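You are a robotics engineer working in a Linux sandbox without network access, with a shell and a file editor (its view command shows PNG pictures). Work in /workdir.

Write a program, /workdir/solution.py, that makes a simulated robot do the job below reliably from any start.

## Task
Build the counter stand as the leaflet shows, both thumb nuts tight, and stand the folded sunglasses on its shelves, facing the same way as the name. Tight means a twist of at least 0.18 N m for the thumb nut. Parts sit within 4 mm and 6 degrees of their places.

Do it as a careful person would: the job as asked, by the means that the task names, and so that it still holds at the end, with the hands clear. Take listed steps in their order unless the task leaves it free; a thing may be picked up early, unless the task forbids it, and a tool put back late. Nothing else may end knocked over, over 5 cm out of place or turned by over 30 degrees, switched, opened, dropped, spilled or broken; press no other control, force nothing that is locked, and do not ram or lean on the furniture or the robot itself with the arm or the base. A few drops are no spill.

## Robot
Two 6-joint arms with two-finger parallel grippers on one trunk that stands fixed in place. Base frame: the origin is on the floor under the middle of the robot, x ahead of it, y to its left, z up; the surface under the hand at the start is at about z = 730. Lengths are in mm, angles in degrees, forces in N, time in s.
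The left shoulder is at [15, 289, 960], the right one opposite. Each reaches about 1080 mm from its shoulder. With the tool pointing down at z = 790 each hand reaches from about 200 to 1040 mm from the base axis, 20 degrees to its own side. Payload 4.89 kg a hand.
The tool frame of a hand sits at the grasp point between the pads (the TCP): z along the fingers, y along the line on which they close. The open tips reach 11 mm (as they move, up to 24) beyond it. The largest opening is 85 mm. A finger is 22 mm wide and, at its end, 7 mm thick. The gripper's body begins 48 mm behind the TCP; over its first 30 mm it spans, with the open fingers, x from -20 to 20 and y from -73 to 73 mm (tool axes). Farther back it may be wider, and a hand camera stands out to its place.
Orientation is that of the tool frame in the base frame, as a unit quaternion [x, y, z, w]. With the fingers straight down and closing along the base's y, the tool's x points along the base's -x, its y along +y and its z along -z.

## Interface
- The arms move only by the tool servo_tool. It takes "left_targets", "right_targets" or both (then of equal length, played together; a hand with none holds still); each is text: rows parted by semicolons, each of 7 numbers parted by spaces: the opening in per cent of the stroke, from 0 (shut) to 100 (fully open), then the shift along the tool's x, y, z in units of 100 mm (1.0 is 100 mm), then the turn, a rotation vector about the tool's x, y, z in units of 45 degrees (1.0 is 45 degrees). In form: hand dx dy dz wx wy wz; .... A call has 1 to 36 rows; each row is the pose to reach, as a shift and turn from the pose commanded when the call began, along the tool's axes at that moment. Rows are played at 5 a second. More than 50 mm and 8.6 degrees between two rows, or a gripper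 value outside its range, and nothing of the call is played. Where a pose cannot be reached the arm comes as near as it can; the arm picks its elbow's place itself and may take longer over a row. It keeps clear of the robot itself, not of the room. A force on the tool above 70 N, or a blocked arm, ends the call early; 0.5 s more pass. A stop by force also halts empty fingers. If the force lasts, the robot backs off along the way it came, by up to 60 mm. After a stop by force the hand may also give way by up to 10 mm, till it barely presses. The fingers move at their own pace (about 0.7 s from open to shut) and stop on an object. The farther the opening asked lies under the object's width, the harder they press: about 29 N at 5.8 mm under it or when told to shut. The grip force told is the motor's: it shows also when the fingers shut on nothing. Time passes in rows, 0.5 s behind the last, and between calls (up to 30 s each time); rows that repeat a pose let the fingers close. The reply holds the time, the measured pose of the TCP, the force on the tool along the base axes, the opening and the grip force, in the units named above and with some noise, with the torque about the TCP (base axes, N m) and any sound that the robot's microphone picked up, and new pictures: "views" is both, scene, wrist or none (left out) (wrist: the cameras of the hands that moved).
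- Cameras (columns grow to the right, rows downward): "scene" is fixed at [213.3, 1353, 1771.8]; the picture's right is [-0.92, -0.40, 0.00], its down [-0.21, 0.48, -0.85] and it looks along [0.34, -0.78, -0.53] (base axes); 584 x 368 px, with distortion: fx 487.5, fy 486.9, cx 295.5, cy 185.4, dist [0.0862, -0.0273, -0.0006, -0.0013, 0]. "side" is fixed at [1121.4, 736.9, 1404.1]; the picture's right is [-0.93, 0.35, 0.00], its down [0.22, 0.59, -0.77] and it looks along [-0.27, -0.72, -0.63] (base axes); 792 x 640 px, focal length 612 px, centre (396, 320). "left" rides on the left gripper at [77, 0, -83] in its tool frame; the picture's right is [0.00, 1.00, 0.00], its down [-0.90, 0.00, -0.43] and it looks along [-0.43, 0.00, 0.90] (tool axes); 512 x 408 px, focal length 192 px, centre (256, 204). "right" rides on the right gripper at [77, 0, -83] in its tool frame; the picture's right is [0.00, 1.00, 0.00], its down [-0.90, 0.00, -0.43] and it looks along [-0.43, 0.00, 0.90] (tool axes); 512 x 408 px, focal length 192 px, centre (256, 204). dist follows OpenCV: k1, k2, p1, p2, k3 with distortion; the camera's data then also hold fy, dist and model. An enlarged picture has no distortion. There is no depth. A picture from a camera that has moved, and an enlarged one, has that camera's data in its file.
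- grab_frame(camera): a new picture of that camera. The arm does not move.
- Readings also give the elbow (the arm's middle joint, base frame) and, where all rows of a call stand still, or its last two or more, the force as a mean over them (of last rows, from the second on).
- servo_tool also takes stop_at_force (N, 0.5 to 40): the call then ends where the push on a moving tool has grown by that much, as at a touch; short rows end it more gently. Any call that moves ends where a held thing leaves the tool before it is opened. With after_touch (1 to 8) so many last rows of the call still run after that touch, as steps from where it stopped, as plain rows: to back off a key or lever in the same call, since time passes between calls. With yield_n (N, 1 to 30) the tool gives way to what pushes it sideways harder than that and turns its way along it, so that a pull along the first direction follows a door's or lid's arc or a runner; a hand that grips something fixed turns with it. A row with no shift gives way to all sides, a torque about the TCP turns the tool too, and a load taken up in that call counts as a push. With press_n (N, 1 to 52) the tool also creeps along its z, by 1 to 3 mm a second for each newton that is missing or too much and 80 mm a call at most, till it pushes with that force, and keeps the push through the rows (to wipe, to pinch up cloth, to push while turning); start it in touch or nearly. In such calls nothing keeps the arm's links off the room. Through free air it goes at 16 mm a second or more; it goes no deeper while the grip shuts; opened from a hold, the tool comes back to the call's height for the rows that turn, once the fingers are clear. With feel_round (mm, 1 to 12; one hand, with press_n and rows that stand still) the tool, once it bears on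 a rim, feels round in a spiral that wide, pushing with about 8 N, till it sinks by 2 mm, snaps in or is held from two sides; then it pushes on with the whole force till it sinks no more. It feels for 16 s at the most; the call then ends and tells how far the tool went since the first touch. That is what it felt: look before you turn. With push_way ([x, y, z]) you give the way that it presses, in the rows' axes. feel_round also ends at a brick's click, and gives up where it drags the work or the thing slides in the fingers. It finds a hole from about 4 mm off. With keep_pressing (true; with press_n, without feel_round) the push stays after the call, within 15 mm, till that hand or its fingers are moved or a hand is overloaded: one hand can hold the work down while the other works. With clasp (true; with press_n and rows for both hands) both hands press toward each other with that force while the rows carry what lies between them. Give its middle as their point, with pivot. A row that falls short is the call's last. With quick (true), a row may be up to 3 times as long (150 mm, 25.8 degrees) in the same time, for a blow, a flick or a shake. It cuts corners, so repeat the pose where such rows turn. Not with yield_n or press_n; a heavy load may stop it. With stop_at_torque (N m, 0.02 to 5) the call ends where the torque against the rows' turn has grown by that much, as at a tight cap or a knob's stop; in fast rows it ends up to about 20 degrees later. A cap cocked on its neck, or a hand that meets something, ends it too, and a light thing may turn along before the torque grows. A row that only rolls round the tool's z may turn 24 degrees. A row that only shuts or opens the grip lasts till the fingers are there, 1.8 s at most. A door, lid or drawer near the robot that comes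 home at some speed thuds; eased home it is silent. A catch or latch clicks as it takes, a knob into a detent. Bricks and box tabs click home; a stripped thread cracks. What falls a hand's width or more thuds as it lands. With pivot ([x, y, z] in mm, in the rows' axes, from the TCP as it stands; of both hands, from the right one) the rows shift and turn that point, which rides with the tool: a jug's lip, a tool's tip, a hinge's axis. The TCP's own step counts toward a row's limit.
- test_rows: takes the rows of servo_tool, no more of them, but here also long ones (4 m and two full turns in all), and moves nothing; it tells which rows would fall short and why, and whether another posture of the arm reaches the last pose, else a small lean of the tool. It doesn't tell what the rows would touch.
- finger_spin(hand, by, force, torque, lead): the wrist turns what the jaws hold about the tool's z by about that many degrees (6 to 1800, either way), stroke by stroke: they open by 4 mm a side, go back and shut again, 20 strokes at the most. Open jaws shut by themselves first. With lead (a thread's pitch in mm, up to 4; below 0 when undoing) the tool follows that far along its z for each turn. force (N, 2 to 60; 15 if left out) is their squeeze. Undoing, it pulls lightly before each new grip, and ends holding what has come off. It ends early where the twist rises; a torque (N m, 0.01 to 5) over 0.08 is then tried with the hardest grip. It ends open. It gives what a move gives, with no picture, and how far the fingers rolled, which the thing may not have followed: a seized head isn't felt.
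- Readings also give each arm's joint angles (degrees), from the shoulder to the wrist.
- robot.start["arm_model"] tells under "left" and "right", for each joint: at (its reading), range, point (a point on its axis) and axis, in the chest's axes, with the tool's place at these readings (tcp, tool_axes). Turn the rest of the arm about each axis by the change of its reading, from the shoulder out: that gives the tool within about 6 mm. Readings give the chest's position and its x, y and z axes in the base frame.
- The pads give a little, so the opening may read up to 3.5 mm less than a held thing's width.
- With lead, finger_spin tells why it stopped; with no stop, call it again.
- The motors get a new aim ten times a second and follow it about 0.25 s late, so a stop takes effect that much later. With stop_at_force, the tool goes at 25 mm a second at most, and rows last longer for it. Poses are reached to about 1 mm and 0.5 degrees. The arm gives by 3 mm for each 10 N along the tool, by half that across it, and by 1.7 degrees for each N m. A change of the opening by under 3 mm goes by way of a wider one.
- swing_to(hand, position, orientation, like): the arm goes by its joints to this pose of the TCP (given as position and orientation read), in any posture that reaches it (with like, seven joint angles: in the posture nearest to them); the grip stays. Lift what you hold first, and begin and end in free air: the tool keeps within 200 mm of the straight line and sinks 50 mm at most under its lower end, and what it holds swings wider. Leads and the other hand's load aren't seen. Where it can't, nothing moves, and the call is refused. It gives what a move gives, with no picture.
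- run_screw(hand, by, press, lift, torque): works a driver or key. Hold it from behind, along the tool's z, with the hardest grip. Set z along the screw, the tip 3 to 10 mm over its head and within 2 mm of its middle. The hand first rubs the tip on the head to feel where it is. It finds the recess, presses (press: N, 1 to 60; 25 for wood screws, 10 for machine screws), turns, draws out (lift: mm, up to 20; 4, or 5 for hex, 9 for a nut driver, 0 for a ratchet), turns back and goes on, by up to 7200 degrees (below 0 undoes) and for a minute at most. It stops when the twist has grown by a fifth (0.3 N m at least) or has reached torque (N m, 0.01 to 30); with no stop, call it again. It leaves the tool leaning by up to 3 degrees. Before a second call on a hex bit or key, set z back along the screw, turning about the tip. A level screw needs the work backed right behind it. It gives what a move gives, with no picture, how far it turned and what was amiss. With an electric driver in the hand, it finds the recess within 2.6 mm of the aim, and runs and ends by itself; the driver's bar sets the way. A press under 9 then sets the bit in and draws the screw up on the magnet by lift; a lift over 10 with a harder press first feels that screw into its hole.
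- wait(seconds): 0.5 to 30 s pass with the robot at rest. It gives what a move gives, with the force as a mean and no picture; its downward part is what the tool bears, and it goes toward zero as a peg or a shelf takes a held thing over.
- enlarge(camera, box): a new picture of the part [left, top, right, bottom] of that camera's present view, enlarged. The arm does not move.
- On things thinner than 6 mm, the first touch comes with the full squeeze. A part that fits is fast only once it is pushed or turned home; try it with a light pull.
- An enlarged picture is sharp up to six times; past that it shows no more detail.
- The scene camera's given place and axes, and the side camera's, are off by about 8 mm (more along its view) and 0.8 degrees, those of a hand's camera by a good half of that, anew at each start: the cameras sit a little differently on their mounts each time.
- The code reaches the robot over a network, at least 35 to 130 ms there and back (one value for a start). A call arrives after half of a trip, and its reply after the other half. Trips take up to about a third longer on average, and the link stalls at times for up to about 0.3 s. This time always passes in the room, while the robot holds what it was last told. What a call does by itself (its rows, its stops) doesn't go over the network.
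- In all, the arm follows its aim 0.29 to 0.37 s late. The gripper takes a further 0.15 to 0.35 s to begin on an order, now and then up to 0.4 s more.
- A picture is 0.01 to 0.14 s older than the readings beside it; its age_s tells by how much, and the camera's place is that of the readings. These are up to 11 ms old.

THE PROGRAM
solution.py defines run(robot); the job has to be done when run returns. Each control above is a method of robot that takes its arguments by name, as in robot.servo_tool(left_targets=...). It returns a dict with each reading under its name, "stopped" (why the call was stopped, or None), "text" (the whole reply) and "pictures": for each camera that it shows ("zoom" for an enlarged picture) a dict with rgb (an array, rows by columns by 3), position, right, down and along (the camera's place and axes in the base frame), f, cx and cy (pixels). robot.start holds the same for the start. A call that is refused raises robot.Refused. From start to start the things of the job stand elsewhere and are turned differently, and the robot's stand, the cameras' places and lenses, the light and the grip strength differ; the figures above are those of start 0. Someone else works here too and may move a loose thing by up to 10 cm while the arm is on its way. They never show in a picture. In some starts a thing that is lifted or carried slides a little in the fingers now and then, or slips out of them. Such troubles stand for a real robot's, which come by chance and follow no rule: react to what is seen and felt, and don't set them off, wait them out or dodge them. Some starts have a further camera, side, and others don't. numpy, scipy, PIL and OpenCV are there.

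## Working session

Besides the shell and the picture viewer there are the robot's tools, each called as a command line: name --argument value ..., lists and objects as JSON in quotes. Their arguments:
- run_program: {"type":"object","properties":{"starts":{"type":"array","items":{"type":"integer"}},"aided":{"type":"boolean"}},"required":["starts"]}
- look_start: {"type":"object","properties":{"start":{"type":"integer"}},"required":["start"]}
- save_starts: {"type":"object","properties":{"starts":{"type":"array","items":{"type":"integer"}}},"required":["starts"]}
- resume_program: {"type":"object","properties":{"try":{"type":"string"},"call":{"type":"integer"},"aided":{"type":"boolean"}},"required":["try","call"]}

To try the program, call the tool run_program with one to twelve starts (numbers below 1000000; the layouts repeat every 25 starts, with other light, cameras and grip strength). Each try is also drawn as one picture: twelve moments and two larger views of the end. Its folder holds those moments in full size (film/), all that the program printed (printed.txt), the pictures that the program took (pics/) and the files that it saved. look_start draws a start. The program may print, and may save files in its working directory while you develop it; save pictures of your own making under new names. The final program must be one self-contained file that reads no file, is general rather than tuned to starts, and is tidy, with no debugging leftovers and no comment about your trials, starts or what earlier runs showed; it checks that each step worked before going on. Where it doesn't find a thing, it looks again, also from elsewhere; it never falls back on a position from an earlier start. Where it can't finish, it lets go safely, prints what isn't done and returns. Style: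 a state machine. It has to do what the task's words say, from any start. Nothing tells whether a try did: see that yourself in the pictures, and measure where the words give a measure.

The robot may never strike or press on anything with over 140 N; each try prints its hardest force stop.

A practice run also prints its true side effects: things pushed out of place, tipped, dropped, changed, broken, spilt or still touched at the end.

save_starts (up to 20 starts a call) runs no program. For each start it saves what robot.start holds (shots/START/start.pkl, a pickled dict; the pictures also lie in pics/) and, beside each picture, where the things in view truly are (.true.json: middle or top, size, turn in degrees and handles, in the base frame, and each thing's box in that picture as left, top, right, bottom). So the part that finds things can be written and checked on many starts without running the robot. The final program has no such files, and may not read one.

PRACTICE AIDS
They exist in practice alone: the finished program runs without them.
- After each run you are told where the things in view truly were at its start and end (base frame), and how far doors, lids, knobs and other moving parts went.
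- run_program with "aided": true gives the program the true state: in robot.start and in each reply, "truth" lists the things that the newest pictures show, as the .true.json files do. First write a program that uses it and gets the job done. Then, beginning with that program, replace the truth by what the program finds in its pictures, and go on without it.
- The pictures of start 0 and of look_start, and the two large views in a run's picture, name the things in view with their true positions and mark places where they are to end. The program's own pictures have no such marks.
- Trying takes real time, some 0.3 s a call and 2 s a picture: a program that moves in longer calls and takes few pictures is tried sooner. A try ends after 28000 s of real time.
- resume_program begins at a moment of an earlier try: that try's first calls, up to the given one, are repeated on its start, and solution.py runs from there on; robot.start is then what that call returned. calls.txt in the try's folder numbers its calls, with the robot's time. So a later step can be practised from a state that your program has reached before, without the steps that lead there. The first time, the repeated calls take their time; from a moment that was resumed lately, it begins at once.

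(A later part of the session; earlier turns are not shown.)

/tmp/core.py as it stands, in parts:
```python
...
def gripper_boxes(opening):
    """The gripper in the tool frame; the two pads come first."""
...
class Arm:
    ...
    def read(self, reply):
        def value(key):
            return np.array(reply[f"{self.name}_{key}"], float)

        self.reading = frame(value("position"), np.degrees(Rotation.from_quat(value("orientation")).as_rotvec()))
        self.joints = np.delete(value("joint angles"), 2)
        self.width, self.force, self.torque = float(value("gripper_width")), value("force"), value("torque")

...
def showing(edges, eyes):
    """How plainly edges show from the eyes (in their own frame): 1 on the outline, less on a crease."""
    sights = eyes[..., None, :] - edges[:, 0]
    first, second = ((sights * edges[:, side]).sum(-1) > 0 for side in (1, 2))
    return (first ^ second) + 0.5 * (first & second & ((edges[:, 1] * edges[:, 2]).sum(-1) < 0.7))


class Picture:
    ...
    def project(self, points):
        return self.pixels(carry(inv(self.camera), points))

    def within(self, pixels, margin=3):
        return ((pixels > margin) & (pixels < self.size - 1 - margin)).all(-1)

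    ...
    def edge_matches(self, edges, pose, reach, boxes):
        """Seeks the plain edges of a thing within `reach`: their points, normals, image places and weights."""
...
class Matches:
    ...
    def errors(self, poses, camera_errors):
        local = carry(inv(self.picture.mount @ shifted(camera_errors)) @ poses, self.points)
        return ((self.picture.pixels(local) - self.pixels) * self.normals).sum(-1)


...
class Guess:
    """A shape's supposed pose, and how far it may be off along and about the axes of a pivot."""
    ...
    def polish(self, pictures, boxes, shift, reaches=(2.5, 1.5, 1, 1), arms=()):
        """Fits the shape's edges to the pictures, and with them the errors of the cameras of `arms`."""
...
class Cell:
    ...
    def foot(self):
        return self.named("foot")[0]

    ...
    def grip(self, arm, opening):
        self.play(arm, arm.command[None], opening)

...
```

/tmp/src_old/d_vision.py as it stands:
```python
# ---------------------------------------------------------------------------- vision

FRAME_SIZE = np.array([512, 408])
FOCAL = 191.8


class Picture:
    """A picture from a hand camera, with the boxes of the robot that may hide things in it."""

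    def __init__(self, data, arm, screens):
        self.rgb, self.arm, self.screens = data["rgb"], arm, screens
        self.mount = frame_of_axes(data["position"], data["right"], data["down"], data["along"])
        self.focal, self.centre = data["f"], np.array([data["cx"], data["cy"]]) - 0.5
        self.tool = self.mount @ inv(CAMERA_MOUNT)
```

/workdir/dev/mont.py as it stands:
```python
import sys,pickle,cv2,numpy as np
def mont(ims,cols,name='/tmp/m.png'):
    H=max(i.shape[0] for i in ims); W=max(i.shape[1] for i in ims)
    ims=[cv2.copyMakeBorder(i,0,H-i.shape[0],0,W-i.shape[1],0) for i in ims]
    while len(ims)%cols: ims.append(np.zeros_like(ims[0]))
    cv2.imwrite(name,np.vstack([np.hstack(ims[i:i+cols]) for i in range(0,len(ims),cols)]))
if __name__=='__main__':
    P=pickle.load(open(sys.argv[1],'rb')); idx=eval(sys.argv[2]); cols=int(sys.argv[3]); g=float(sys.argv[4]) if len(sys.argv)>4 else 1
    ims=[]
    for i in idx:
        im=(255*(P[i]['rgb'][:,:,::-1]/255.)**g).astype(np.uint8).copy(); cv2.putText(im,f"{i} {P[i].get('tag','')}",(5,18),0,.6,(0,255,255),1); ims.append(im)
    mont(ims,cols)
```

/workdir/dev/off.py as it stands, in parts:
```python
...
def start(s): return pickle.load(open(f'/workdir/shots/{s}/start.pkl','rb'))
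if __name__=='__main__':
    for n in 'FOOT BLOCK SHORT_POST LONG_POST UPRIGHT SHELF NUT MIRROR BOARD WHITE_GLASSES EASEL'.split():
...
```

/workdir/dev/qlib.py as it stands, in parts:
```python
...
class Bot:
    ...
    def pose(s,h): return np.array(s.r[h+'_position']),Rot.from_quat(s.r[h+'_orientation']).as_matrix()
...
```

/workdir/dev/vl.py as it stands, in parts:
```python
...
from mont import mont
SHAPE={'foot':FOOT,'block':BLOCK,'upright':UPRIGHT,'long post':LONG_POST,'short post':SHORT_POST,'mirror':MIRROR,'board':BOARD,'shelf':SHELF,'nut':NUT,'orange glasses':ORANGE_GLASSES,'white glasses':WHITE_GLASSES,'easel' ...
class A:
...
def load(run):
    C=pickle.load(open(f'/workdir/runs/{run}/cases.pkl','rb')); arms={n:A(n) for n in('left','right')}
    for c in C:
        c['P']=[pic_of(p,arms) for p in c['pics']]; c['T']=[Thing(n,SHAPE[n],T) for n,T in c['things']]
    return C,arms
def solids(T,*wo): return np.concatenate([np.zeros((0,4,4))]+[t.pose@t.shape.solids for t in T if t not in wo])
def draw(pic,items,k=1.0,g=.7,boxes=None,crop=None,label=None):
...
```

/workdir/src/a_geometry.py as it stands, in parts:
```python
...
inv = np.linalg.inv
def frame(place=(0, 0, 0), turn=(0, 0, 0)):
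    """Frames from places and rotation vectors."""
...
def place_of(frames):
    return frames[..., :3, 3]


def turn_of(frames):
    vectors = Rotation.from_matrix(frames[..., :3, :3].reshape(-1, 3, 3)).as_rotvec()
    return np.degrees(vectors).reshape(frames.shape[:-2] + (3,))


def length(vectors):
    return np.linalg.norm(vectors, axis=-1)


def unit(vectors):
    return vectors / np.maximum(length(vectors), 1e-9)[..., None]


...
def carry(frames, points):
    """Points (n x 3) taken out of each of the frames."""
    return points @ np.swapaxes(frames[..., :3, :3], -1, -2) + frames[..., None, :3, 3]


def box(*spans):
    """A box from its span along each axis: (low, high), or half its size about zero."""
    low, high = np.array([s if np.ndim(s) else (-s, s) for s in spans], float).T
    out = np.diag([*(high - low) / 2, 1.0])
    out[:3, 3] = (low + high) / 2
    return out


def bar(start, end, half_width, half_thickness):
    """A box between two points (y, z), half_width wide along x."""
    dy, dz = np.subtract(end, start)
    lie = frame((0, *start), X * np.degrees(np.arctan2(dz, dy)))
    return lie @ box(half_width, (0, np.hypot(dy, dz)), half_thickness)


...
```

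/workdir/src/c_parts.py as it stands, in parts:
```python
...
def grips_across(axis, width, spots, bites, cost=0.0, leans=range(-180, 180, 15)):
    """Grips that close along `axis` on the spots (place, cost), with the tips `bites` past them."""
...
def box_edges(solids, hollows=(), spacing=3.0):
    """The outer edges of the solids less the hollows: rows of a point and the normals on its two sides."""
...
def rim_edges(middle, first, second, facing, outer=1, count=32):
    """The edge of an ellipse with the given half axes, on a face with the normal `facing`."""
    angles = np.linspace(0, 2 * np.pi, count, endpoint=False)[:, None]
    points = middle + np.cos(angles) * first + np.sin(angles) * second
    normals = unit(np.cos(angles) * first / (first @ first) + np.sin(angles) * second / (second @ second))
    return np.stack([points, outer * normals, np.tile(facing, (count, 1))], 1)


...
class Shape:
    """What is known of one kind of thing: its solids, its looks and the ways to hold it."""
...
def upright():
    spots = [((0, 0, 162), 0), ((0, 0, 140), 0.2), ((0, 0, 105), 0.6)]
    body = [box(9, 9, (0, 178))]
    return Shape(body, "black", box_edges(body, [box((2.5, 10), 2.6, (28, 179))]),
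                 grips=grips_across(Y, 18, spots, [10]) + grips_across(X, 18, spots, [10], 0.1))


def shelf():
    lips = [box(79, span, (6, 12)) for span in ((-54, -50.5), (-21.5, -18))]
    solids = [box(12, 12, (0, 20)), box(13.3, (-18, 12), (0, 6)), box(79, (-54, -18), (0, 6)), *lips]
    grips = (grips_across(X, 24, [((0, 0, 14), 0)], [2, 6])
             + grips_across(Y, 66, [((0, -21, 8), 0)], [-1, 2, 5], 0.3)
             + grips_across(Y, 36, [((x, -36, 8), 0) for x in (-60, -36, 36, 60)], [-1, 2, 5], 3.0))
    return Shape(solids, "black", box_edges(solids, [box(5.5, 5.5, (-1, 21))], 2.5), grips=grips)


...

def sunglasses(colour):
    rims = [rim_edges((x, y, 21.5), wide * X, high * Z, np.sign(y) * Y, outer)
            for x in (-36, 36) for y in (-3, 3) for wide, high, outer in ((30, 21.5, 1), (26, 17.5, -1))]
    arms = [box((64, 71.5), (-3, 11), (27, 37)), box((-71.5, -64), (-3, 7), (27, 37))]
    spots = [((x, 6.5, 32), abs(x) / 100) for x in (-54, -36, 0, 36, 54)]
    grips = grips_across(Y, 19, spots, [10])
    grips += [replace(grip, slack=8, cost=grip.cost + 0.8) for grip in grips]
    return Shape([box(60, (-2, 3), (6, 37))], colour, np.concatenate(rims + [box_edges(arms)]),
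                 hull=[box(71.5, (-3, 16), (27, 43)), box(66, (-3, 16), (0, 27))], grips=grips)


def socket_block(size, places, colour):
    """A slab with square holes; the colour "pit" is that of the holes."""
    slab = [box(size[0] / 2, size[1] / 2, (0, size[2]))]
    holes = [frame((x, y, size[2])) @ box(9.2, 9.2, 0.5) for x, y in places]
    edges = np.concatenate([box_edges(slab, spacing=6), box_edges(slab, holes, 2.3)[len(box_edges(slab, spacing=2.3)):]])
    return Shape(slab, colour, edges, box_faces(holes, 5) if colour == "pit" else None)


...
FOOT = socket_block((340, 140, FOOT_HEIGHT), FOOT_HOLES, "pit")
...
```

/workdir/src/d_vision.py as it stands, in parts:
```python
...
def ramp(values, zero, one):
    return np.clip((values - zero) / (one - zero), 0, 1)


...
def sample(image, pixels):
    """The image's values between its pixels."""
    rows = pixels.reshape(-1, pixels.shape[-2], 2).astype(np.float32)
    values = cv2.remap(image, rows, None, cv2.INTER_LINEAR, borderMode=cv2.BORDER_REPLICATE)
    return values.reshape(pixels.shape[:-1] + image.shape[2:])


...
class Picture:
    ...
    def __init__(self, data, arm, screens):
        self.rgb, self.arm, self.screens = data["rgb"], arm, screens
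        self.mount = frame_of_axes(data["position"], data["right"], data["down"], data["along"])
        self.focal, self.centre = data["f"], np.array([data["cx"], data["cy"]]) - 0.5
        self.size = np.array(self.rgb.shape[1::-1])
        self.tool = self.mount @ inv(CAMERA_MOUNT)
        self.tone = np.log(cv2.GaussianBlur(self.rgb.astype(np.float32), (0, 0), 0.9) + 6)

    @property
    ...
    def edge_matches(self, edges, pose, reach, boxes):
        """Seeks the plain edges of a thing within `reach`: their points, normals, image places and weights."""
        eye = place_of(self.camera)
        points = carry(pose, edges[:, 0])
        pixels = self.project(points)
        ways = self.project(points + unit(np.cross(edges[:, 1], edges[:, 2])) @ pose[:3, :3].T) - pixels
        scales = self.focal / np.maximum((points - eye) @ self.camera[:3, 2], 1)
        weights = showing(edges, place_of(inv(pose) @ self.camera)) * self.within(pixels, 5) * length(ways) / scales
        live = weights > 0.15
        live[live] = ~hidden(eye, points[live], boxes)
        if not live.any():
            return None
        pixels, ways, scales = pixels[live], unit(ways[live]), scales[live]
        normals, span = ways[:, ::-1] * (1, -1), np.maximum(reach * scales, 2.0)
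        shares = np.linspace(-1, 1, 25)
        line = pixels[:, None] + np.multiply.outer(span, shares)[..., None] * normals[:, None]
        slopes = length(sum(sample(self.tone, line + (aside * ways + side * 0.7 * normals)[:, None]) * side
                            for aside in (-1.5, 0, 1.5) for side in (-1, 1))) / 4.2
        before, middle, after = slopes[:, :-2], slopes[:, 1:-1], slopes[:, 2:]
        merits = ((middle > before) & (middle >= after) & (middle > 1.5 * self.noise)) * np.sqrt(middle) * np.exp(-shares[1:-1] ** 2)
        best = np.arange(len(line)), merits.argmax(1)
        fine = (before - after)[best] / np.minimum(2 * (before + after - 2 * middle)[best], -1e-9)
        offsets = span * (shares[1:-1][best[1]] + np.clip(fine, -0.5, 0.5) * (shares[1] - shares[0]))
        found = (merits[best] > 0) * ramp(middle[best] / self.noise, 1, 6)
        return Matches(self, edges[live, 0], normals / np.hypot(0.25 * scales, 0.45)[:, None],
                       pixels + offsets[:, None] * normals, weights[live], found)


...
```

View /tmp/m.png

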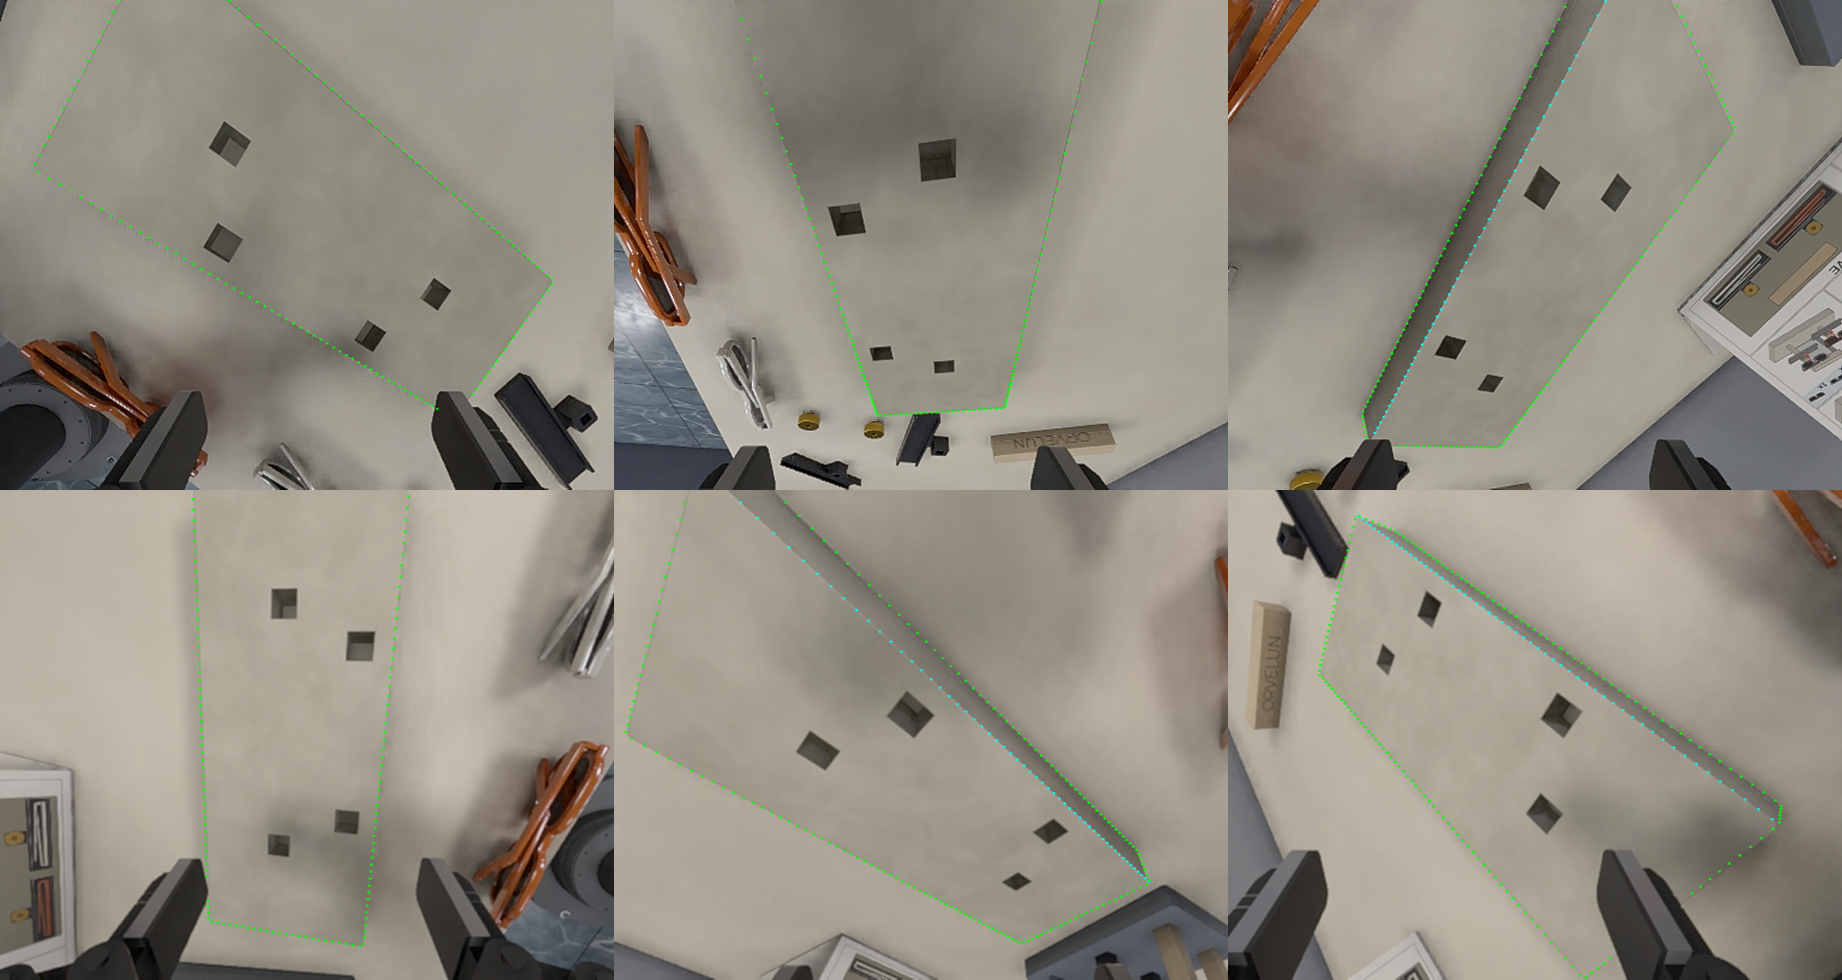

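```bash
cd /workdir; python3 - <<'EOF'
s=open('src/c_parts.py').read()
s=s.replace("box((2.5, 10), 2.6, (28, 179))","box((2.5, 9), 2.6, (28, 178))").replace("box(5.5, 5.5, (-1, 21))","box(5.5, 5.5, (0, 20))")
s=s.replace("box(9.2, 9.2, 0.5) for x, y in places]","box(9.2, 9.2, (-1, 0)) for x, y in places]")
s=s.replace("box_edges(slab, holes, 2.3)[len(box_edges(slab, spacing=2.3)):]","box_edges(slab, holes, 1.6)[len(box_edges(slab, spacing=1.6)):]")
open('src/c_parts.py','w').write(s)
EOF
cat > dev/v1.py <<'EOF'
from vl import *
def resid(shape,pose,pics,boxes,groups):
    # mean outward offset (mm) of matched edges by group
    out={}
    for p in pics:
        m=p.edge_matches(shape.edges,pose,1.5,np.concatenate([p.screens,boxes,pose@shape.solids]))
        if not m: continue
        idx=[np.argmin(length(shape.edges[:,0]-q)) for q in m.points]; E=shape.edges[idx]
        e0=m.errors(pose,p.arm.camera_error)
        for i,e in enumerate(E):
            r=groups(e)
            if r is None or m.found[i]<.5: continue
            key,d=r; P=carry(pose,np.array([e[0],e[0]+d])); u=p.project(P); sl=(u[1]-u[0])@m.normals[i]
            if abs(sl)>.6*length(m.normals[i])*p.focal/length(P[0]-place_of(p.camera)): out.setdefault((key,'sil' if showing(e[None],place_of(inv(pose)@p.camera))[0]>.7 else 'cre'),[]).append(-e0[i]/sl)
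    return ' '.join('%s/%s %.2f±%.2f(%d)'%(*k,np.median(v),np.std(v),len(v)) for k,v in sorted(out.items()))
def fg(e):
    n=e[1] if abs(e[1][2])<.5 else e[2]
    if abs(e[1][2])+abs(e[2][2])<.5: return None
    hole=abs(e[0][0])<150 and abs(e[0][1])<65
    return ('hole' if hole else 'top' if e[0][2]>10 else 'bot')+('' if hole else 'xy'[int(abs(n[1])>.5)]),n
if __name__=='__main__':
  for run in ['010_start0','010_start2','010_start3','010_start6']:
    C,arms=load(run); T=C[0]['T']; foot=[t for t in T if t.name=='foot'][0]
    pics=C[1]['P']+C[0]['P']; t0=time.time()
    g=Guess(FOOT,foot.pose,foot.pose,np.array([10,10,3,.2,.2,3.]))
    f=g.polish(pics,solids(T,foot),np.zeros(6),(12,12,8,8,5,3,2,1.5,1,1),list(arms.values()))
    d=inv(foot.pose)@f.pose
    print(run,'%.1fs'%(time.time()-t0),place_of(d),turn_of(d),'q %.2f n %d'%(f.quality,f.support),f.doubt,*[a.camera_error for a in arms.values()])
    print('   ',resid(FOOT,f.pose,pics,solids(T,foot),fg))
EOF
cd dev; python3 v1.py
```

```text
import 1.1
010_start0 2.7s [ 0.24 -0.42  0.26] [-0.11 -0.18  0.29] q 0.93 n 2756 [0.11 0.14 0.15 0.08 0.05 0.04] [ 0.66 -1.27 -6.6  -0.17  0.17  0.38] [ 0.5   1.2   0.94 -0.26 -0.28  0.45]
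    botx/sil 0.17±0.29(51) boty/sil 0.02±0.37(292) hole/cre 0.68±0.43(880) hole/sil 0.25±0.41(786) topx/cre 0.49±0.38(42) topx/sil -0.20±0.72(243) topy/cre 0.28±0.46(283) topy/sil 0.07±0.67(716)
010_start2 2.8s [-0.18 -0.29  0.56] [-0.12 -0.02 -0.35] q 0.88 n 2840 [0.1  0.13 0.15 0.09 0.05 0.04] [-1.32 -5.17  6.38 -0.17 -0.11  0.11] [ 2.76 -2.32  2.09 -0.52  0.4   0.01]
    botx/sil 0.17±0.28(65) boty/sil 0.10±0.40(298) hole/cre 0.66±0.47(861) hole/sil 0.28±0.46(817) topx/cre 0.84±0.29(63) topx/sil -0.06±0.63(276) topy/cre 0.37±0.39(291) topy/sil 0.00±0.84(706)
010_start3 2.9s [-0.13  0.19  0.49] [0.1  0.04 0.31] q 0.89 n 2990 [0.11 0.15 0.15 0.11 0.05 0.04] [ 0.    2.56 -4.9   0.32 -0.03 -0.4 ] [-1.73 -1.04  4.16 -0.07 -0.22 -0.01]
    botx/sil -0.09±0.24(73) boty/sil -0.14±0.30(239) hole/cre 0.67±0.50(1092) hole/sil 0.55±0.46(876) topx/cre 0.68±0.25(69) topx/sil 0.06±0.71(237) topy/cre 0.25±0.26(228) topy/sil -0.32±0.76(759)
010_start6 3.2s [ 0.1  -1.35  0.03] [0.09 0.12 0.28] q 0.87 n 3060 [0.1  0.1  0.15 0.1  0.05 0.03] [-3.81  2.1  -4.83 -0.17 -0.35 -0.23] [ 2.78  2.83  1.24 -0.05  0.11 -0.27]
    botx/sil 0.15±0.27(78) boty/sil -0.09±0.33(262) hole/cre 0.62±0.60(979) hole/sil 0.33±0.51(900) topx/cre 0.50±0.42(72) topx/sil 0.00±0.94(262) topy/cre 0.45±0.44(255) topy/sil -0.19±0.79(765)
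```

```bash
cd /workdir; python3 - <<'EOF'
s=open('src/d_vision.py').read()
s=s.replace("""        self.tone = np.log(cv2.GaussianBlur(self.rgb.astype(np.float32), (0, 0), 0.9) + 6)
""","""        self.smooth = cv2.GaussianBlur(self.rgb.astype(np.float32), (0, 0), 0.8) + 6
        self.tone = np.log(self.smooth)
""")
s=s.replace("""        slopes = length(sum(sample(self.tone, line + (aside * ways + side * 0.7 * normals)[:, None]) * side
                            for aside in (-1.5, 0, 1.5) for side in (-1, 1))) / 4.2
""","""        low, high = (sum(sample(self.smooth, line + (aside * ways + side * normals)[:, None]) for aside in (-1.5, 0, 1.5))
                     for side in (-0.5, 0.5))
        slopes = length((high - low) / low.mean(1, keepdims=True))
""")
s=s.replace("ramp(middle[best] / self.noise, 1, 6)","ramp(middle[best] / self.noise, 1, 12)")
open('src/d_vision.py','w').write(s)
EOF
cat >> dev/v1.py <<'EOF'
    for p in pics[:6]:
        g2=Guess(FOOT,f.pose,f.pose,np.array([3,3,0,0,0,1.])); f2=g2.polish([p],solids(T,foot),np.zeros(6)); d=inv(f.pose)@f2.pose; print('      ',place_of(d)[:2],turn_of(d)[2].round(2),end='')
    print()
EOF
cd dev; python3 v1.py
```

```text
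import 1.4
010_start0 2.7s [ 0.27 -0.42  0.02] [-0.06 -0.05  0.25] q 0.97 n 2764 [0.1  0.13 0.14 0.08 0.05 0.04] [ 0.9  -1.67 -6.48 -0.23  0.12  0.38] [ 0.03  1.1   1.01 -0.26 -0.19  0.46]
    botx/sil -0.03±0.28(51) boty/sil 0.03±0.37(291) hole/cre 0.09±0.28(880) hole/sil 0.01±0.29(787) topx/cre 0.11±0.24(43) topx/sil -0.30±0.68(230) topy/cre -0.01±0.32(283) topy/sil 0.02±0.63(688)
       [0.17 0.14] 0.03       [-0.19  0.02] -0.08       [0.37 0.03] 0.03       [-0.26  0.19] -0.05       [-0.46 -0.2 ] 0.05       [ 0.2  -0.09] 0.02
010_start2 2.4s [-0.26 -0.37  0.28] [-0.17  0.01 -0.35] q 0.93 n 2843 [0.1  0.13 0.14 0.08 0.04 0.04] [-1.11 -5.6   6.53 -0.23 -0.12  0.06] [ 2.33 -2.63  2.15 -0.57  0.45  0.04]
    botx/sil 0.15±0.27(65) boty/sil 0.05±0.27(298) hole/cre 0.09±0.32(862) hole/sil 0.03±0.34(808) topx/cre 0.35±0.26(63) topx/sil 0.03±0.59(262) topy/cre 0.08±0.32(290) topy/sil -0.01±0.79(663)
       [-0.   -0.18] -0.04       [ 0.01 -0.03] 0.06       [-0.23 -0.06] 0.01       [ 1.17 -0.17] -0.06       [ 0.11 -0.01] -0.03       [0.3  0.06] 0.03
010_start3 2.9s [-0.1   0.19  0.27] [0.02 0.01 0.38] q 0.95 n 2990 [0.1  0.14 0.14 0.1  0.05 0.03] [-0.07  2.63 -4.56  0.36 -0.01 -0.43] [-1.89 -1.05  4.25 -0.07 -0.17  0.  ]
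    botx/sil -0.05±0.27(73) boty/sil -0.09±0.27(239) hole/cre 0.13±0.39(1092) hole/sil 0.10±0.30(876) topx/cre 0.21±0.14(69) topx/sil 0.00±0.64(203) topy/cre 0.05±0.25(227) topy/sil -0.29±0.71(677)
       [-0.19 -0.04] 0.04       [0.09 0.18] 0.03       [-0.36  0.13] 0.05       [-0.09 -0.54] -0.05       [0.13 0.01] 0.06       [ 0.11 -0.  ] -0.06
010_start6 2.9s [ 0.16 -1.41 -0.11] [0.02 0.11 0.31] q 0.92 n 3058 [0.09 0.09 0.14 0.09 0.04 0.03] [-3.85  1.52 -4.64 -0.28 -0.37 -0.24] [ 2.54  2.79  1.26 -0.06  0.15 -0.28]
    botx/sil 0.13±0.35(78) boty/sil -0.08±0.24(262) hole/cre 0.05±0.46(1017) hole/sil 0.05±0.45(899) topx/cre 0.20±0.32(72) topx/sil -0.02±0.96(258) topy/cre 0.06±0.26(254) topy/sil -0.26±0.77(697)
       [-2.15  0.48] 0.16       [-1.1  -0.14] 0.03       [0.14 0.17] 0.02       [-0.01 -0.15] 0.03       [-0.02  0.05] -0.03       [-0.01 -0.08] -0.02
```

```bash
cd /workdir/dev; cat > v2.py <<'EOF'
from vl import *
for run in ['010_start2','010_start6']:
    C,arms=load(run)
    for c in C[:6]:
        print(c['kind'],end=' ')
        for p in c['P']:
            b=p.screens[0]; R=unit(b[:3,:3].T).T; n=len(gripper_boxes(85))-3
            g=p.screens[n-1]@inv(gripper_boxes(85)[n-1]); d=inv(g)@p.tool
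            print('%.1f/%.2f'%(length(place_of(d)),length(turn_of(d))),end='  ')
        print()
EOF
python3 v2.py; sed -n 1,30p ../runs/010_start6/calls.txt | cut -c1-150
```

```text
import 0.9
survey 0.7/0.12  0.3/0.14  0.5/0.06  0.3/0.08  0.8/0.14  0.2/0.10  0.2/0.13  0.2/0.05  
calibrate 0.4/0.05  0.6/0.17  0.2/0.14  0.5/0.09  0.2/0.07  0.4/0.09  
pick 0.4/0.07  
hover 0.3/0.10  0.6/0.08  
seated 0.1/0.09  0.5/0.07  
pick 0.5/0.10  
survey 0.9/0.07  0.5/0.09  0.6/0.05  0.3/0.07  0.7/0.14  0.6/0.11  0.3/0.07  0.3/0.13  
calibrate 0.2/0.16  0.3/0.07  0.3/0.16  0.4/0.14  0.2/0.05  0.2/0.11  
pick 0.4/0.05  
hover 0.2/0.14  0.2/0.13  
seated 0.2/0.16  0.2/0.15  
pick 0.8/0.13  
1 2.2 s servo_tool
2 2.3 s enlarge
3 4.1 s servo_tool
4 4.2 s enlarge
5 6.7 s servo_tool
6 6.8 s enlarge
7 8.6 s servo_tool
8 8.6 s enlarge
9 12.4 s servo_tool
10 14.9 s servo_tool
11 14.9 s enlarge
12 16.8 s servo_tool
13 16.9 s enlarge
14 19.3 s servo_tool
15 19.4 s enlarge
16 21.2 s servo_tool
17 21.2 s enlarge
18 25.2 s servo_tool
19 30.6 s servo_tool
20 30.7 s enlarge
21 33.7 s servo_tool
22 33.8 s enlarge
23 36.4 s servo_tool
24 36.4 s enlarge
25 41.5 s servo_tool
26 46.8 s servo_tool
27 46.9 s enlarge
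28 50.7 s servo_tool
29 50.8 s enlarge
30 55.2 s servo_tool
```

```bash
cd /workdir/dev; cat > v3.py <<'EOF'
import cv2,glob,numpy as np
from mont import mont
ims=[]
for s in range(25):
    f=glob.glob(f'/workdir/shots/{s}/pics/*scene.png')[0]; im=cv2.imread(f); im=cv2.resize(im,(380,240),interpolation=cv2.INTER_AREA); cv2.putText(im,str(s),(4,16),0,.6,(0,255,255),2); ims.append(im)
mont(ims,5)
EOF
python3 v3.py
```

```text
(no output)
```

View /tmp/m.png

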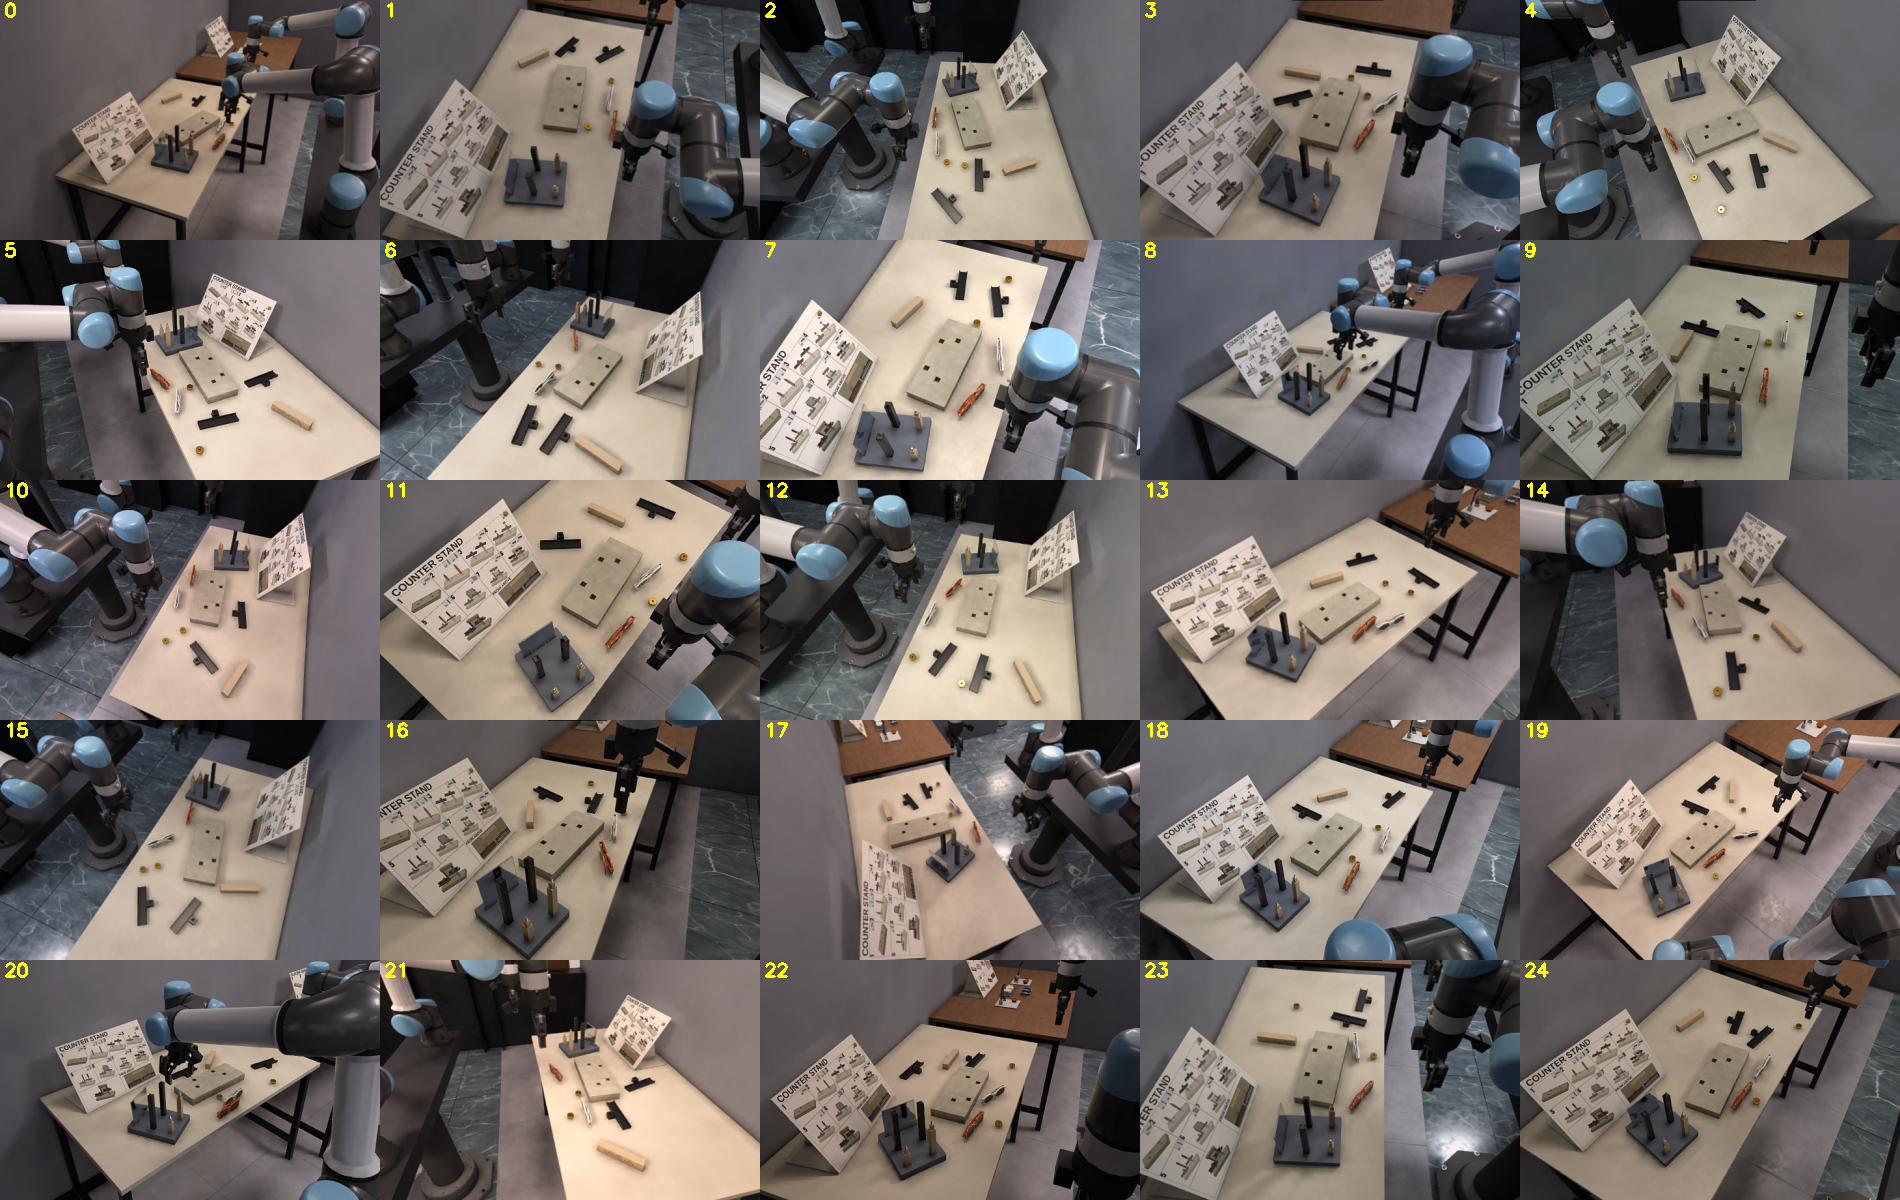

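```bash
cd /workdir/dev; cat >> vl.py <<'EOF'
import os
def cal(run):
    C,arms=load(run); T=C[0]['T']; foot=[t for t in T if t.name=='foot'][0]
    f=f'/tmp/cal_{run}.pkl'
    for n,a in arms.items():
        P=[p for p in C[0]['P'] if p.arm is a]; v=[]
        for p in P:
            u=p.project(np.array([(x,y,730) for x in range(640,1000,10) for y in range(-500,400,10)],float)); u=u[p.within(u)]
            v.append(sample(p.tone,u[None])[0])
        v=np.concatenate(v); a.table_tone=(np.median(v-v[:,1:2],0)+np.median(v[:,1])).astype(np.float32)
    if not os.path.exists(f):
        g=Guess(FOOT,foot.pose,foot.pose,np.array([10,10,1,.05,.05,3.]))
        r=g.polish(C[1]['P']+C[0]['P'],solids(T,foot),np.zeros(6),(12,12,8,8,5,3,2,1.5,1,1),list(arms.values()))
        pickle.dump((r.pose,{n:a.camera_error for n,a in arms.items()}),open(f,'wb'))
    pose,E=pickle.load(open(f,'rb'))
    for n,a in arms.items(): a.camera_error=E[n]
    for c in C:
        for t in c['T']:
            if t.name=='foot': t.pose=pose
    return C,arms
def rect(pic,pose,axes,rng,k=5,g=.7):
    # rectified view on a plane of the part: origin o, axes a,b
    o,a,b=axes; U,V=np.meshgrid(np.arange(rng[0],rng[1],1/k),np.arange(rng[3],rng[2],-1/k))
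    im=sample(pic.rgb,pic.project(carry(pose,np.array(o)+U[...,None]*a+V[...,None]*b)))
    im=(255*(im[:,:,::-1]/255.)**g).astype(np.uint8).copy()
    for u in range(int(np.ceil(rng[0]/10))*10,rng[1],10):
        for v in range(int(np.ceil(rng[2]/10))*10,rng[3],10): cv2.circle(im,(int((u-rng[0])*k),int((rng[3]-v)*k)),2 if u==0 or v==0 else 1,(0,255,0),-1)
    return im
EOF
cat > v4.py <<'EOF'
from vl import *
ims=[]
for run in ['010_start0','010_start2','010_start3','010_start6']:
    C,arms=cal(run)
    for c in C:
        for p in c['P']:
            if c['kind'] in('survey','calibrate') or c['kind']=='pick' and 'glasses' in c['T'][c['thing']].name:
              for t in c['T']:
                if t.name=='orange glasses' and t.pose[2,3]<735 and p.within(p.project(carry(t.pose,t.shape.corners))).all():
                    e=place_of(inv(t.pose)@p.camera); sc=p.focal/length(e)
                    if sc>.72:
                        im=rect(p,t.pose,((0,0,32),X,Y),(-80,80,-30,40),3.9); cv2.putText(im,str(e.round()),(3,14),0,.5,(255,0,0),1); ims.append(im)
mont(ims[:12],3)
EOF
python3 v4.py; python3 mont.py ../runs/006_start0/pics.pkl '[10,11,12,13]' 4 .7 && cp /tmp/m.png /tmp/m2.png; python3 v4.py
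```

```text
import 1.0
import 0.9
```

View /tmp/m.png

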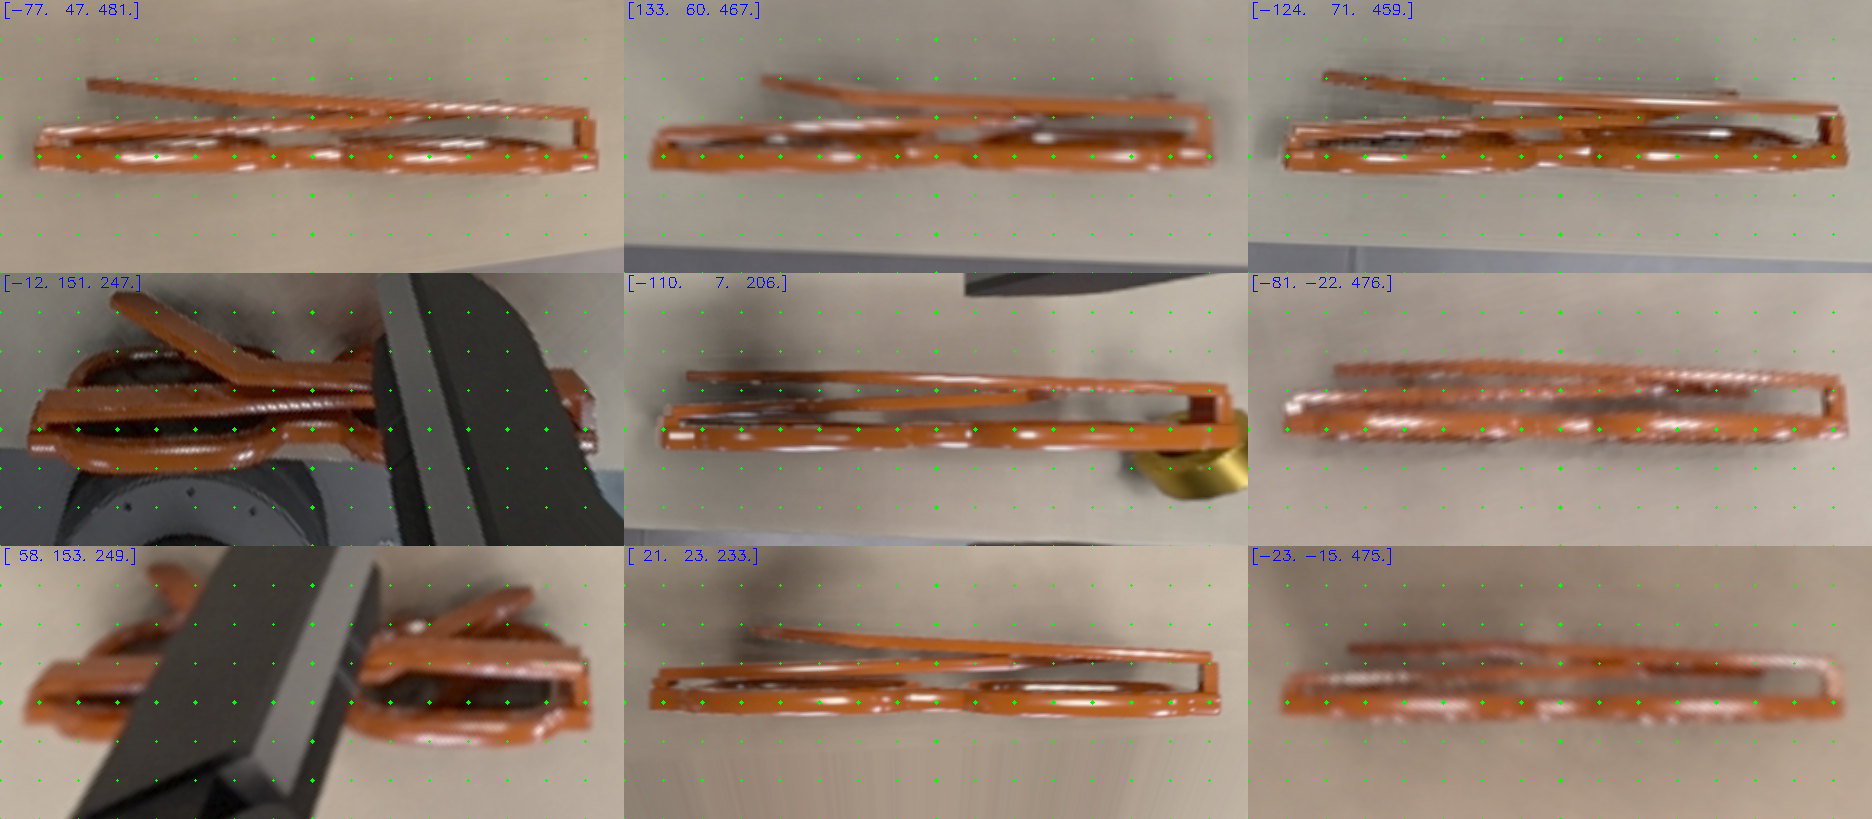

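View /tmp/m2.png

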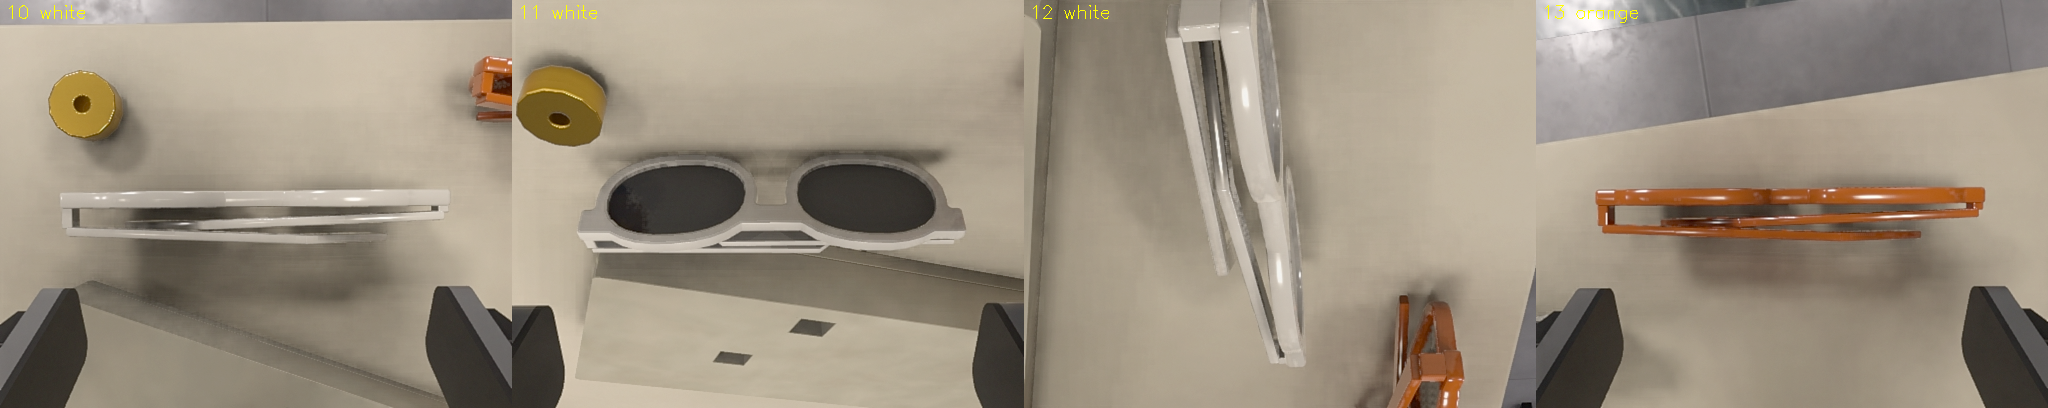

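```bash
cd /workdir; python3 - <<'EOF'
s=open('src/c_parts.py').read()
a=s.index('def sunglasses('); b=s.index('def socket_block(')
new='''def sunglasses(colour):
    temple = np.array([bar((0, 32.5), (92, 32), 1.5, 3.5), bar((92, 32), (128, 4), 1.5, 3)])
    frame_parts = np.array([*frame((70, 11, 0), 87.7 * Z) @ temple, *frame((-70, 6, 0), -87.5 * Z) @ temple, box(9, 3, (27, 34)),
                            box((65, 71.5), 3, (27, 37)), box((-71.5, -65), 3, (27, 37)), box((67, 70), (3, 9.5), (29, 36))])
    rims = [rim_edges((x, y, 21.5), wide * X, high * Z, np.sign(y) * Y, outer)
            for x in (-36, 36) for y in (-2.5, 2.5) for wide, high, outer in ((30, 21.5, 1), (26, 17.5, -1))]
    edges = np.concatenate(rims + [box_edges(frame_parts, spacing=5)])
    faces = np.concatenate([np.stack([edges[:, 0] - 1.5 * edges[:, 3 - side], edges[:, side]], 1) for side in (1, 2)])
    lenses = [frame((x, 0, 21.5)) @ box(wide, 1, high) for x in (-36, 36) for wide, high in ((24, 7), (15, 14))]
    spots = [((x, 6.5, 32), abs(x) / 100) for x in (-54, -36, 0, 36, 54)]
    grips = grips_across(Y, 19, spots, [10])
    grips += [replace(grip, slack=8, cost=grip.cost + 0.8) for grip in grips]
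    return Shape([*frame_parts, *lenses], colour, edges, faces, grips=grips,
                 hull=[box(71.5, (-3, 16), (27, 43)), box(66, (-3, 16), (0, 27))])


'''
s=s[:a]+new+s[b:]
open('src/c_parts.py','w').write(s)
EOF
cd dev; cat > v4.py <<'EOF'
from vl import *
ims=[]
for run in ['010_start0','010_start2','010_start3','010_start6']:
    C,arms=cal(run)
    for c in C:
        for p in c['P']:
            if c['kind'] in('calibrate','pick'):
              for t in c['T']:
                if 'glasses' in t.name and t.pose[2,3]<735 and p.within(p.project(carry(t.pose,t.shape.corners)),-20).all():
                    e=place_of(inv(t.pose)@p.camera); sc=p.focal/length(e)
                    if sc>.85:
                        f=Guess(t.shape,t.pose,t.pose,np.array([2,2,0,0,0,2.])).polish([p],solids(c['T'],t),np.zeros(6)); d=inv(t.pose)@f.pose
                        ims.append(draw(p,[(t.shape,f.pose)],2.6/sc,boxes=solids(c['T'],t),crop=15,label='%s %.1f q%.2f'%(place_of(d)[:2].round(1),turn_of(d)[2],f.quality)))
print(len(ims)); mont(ims[:10],5)
EOF
python3 v4.py
```

```text
import 1.2
7
```

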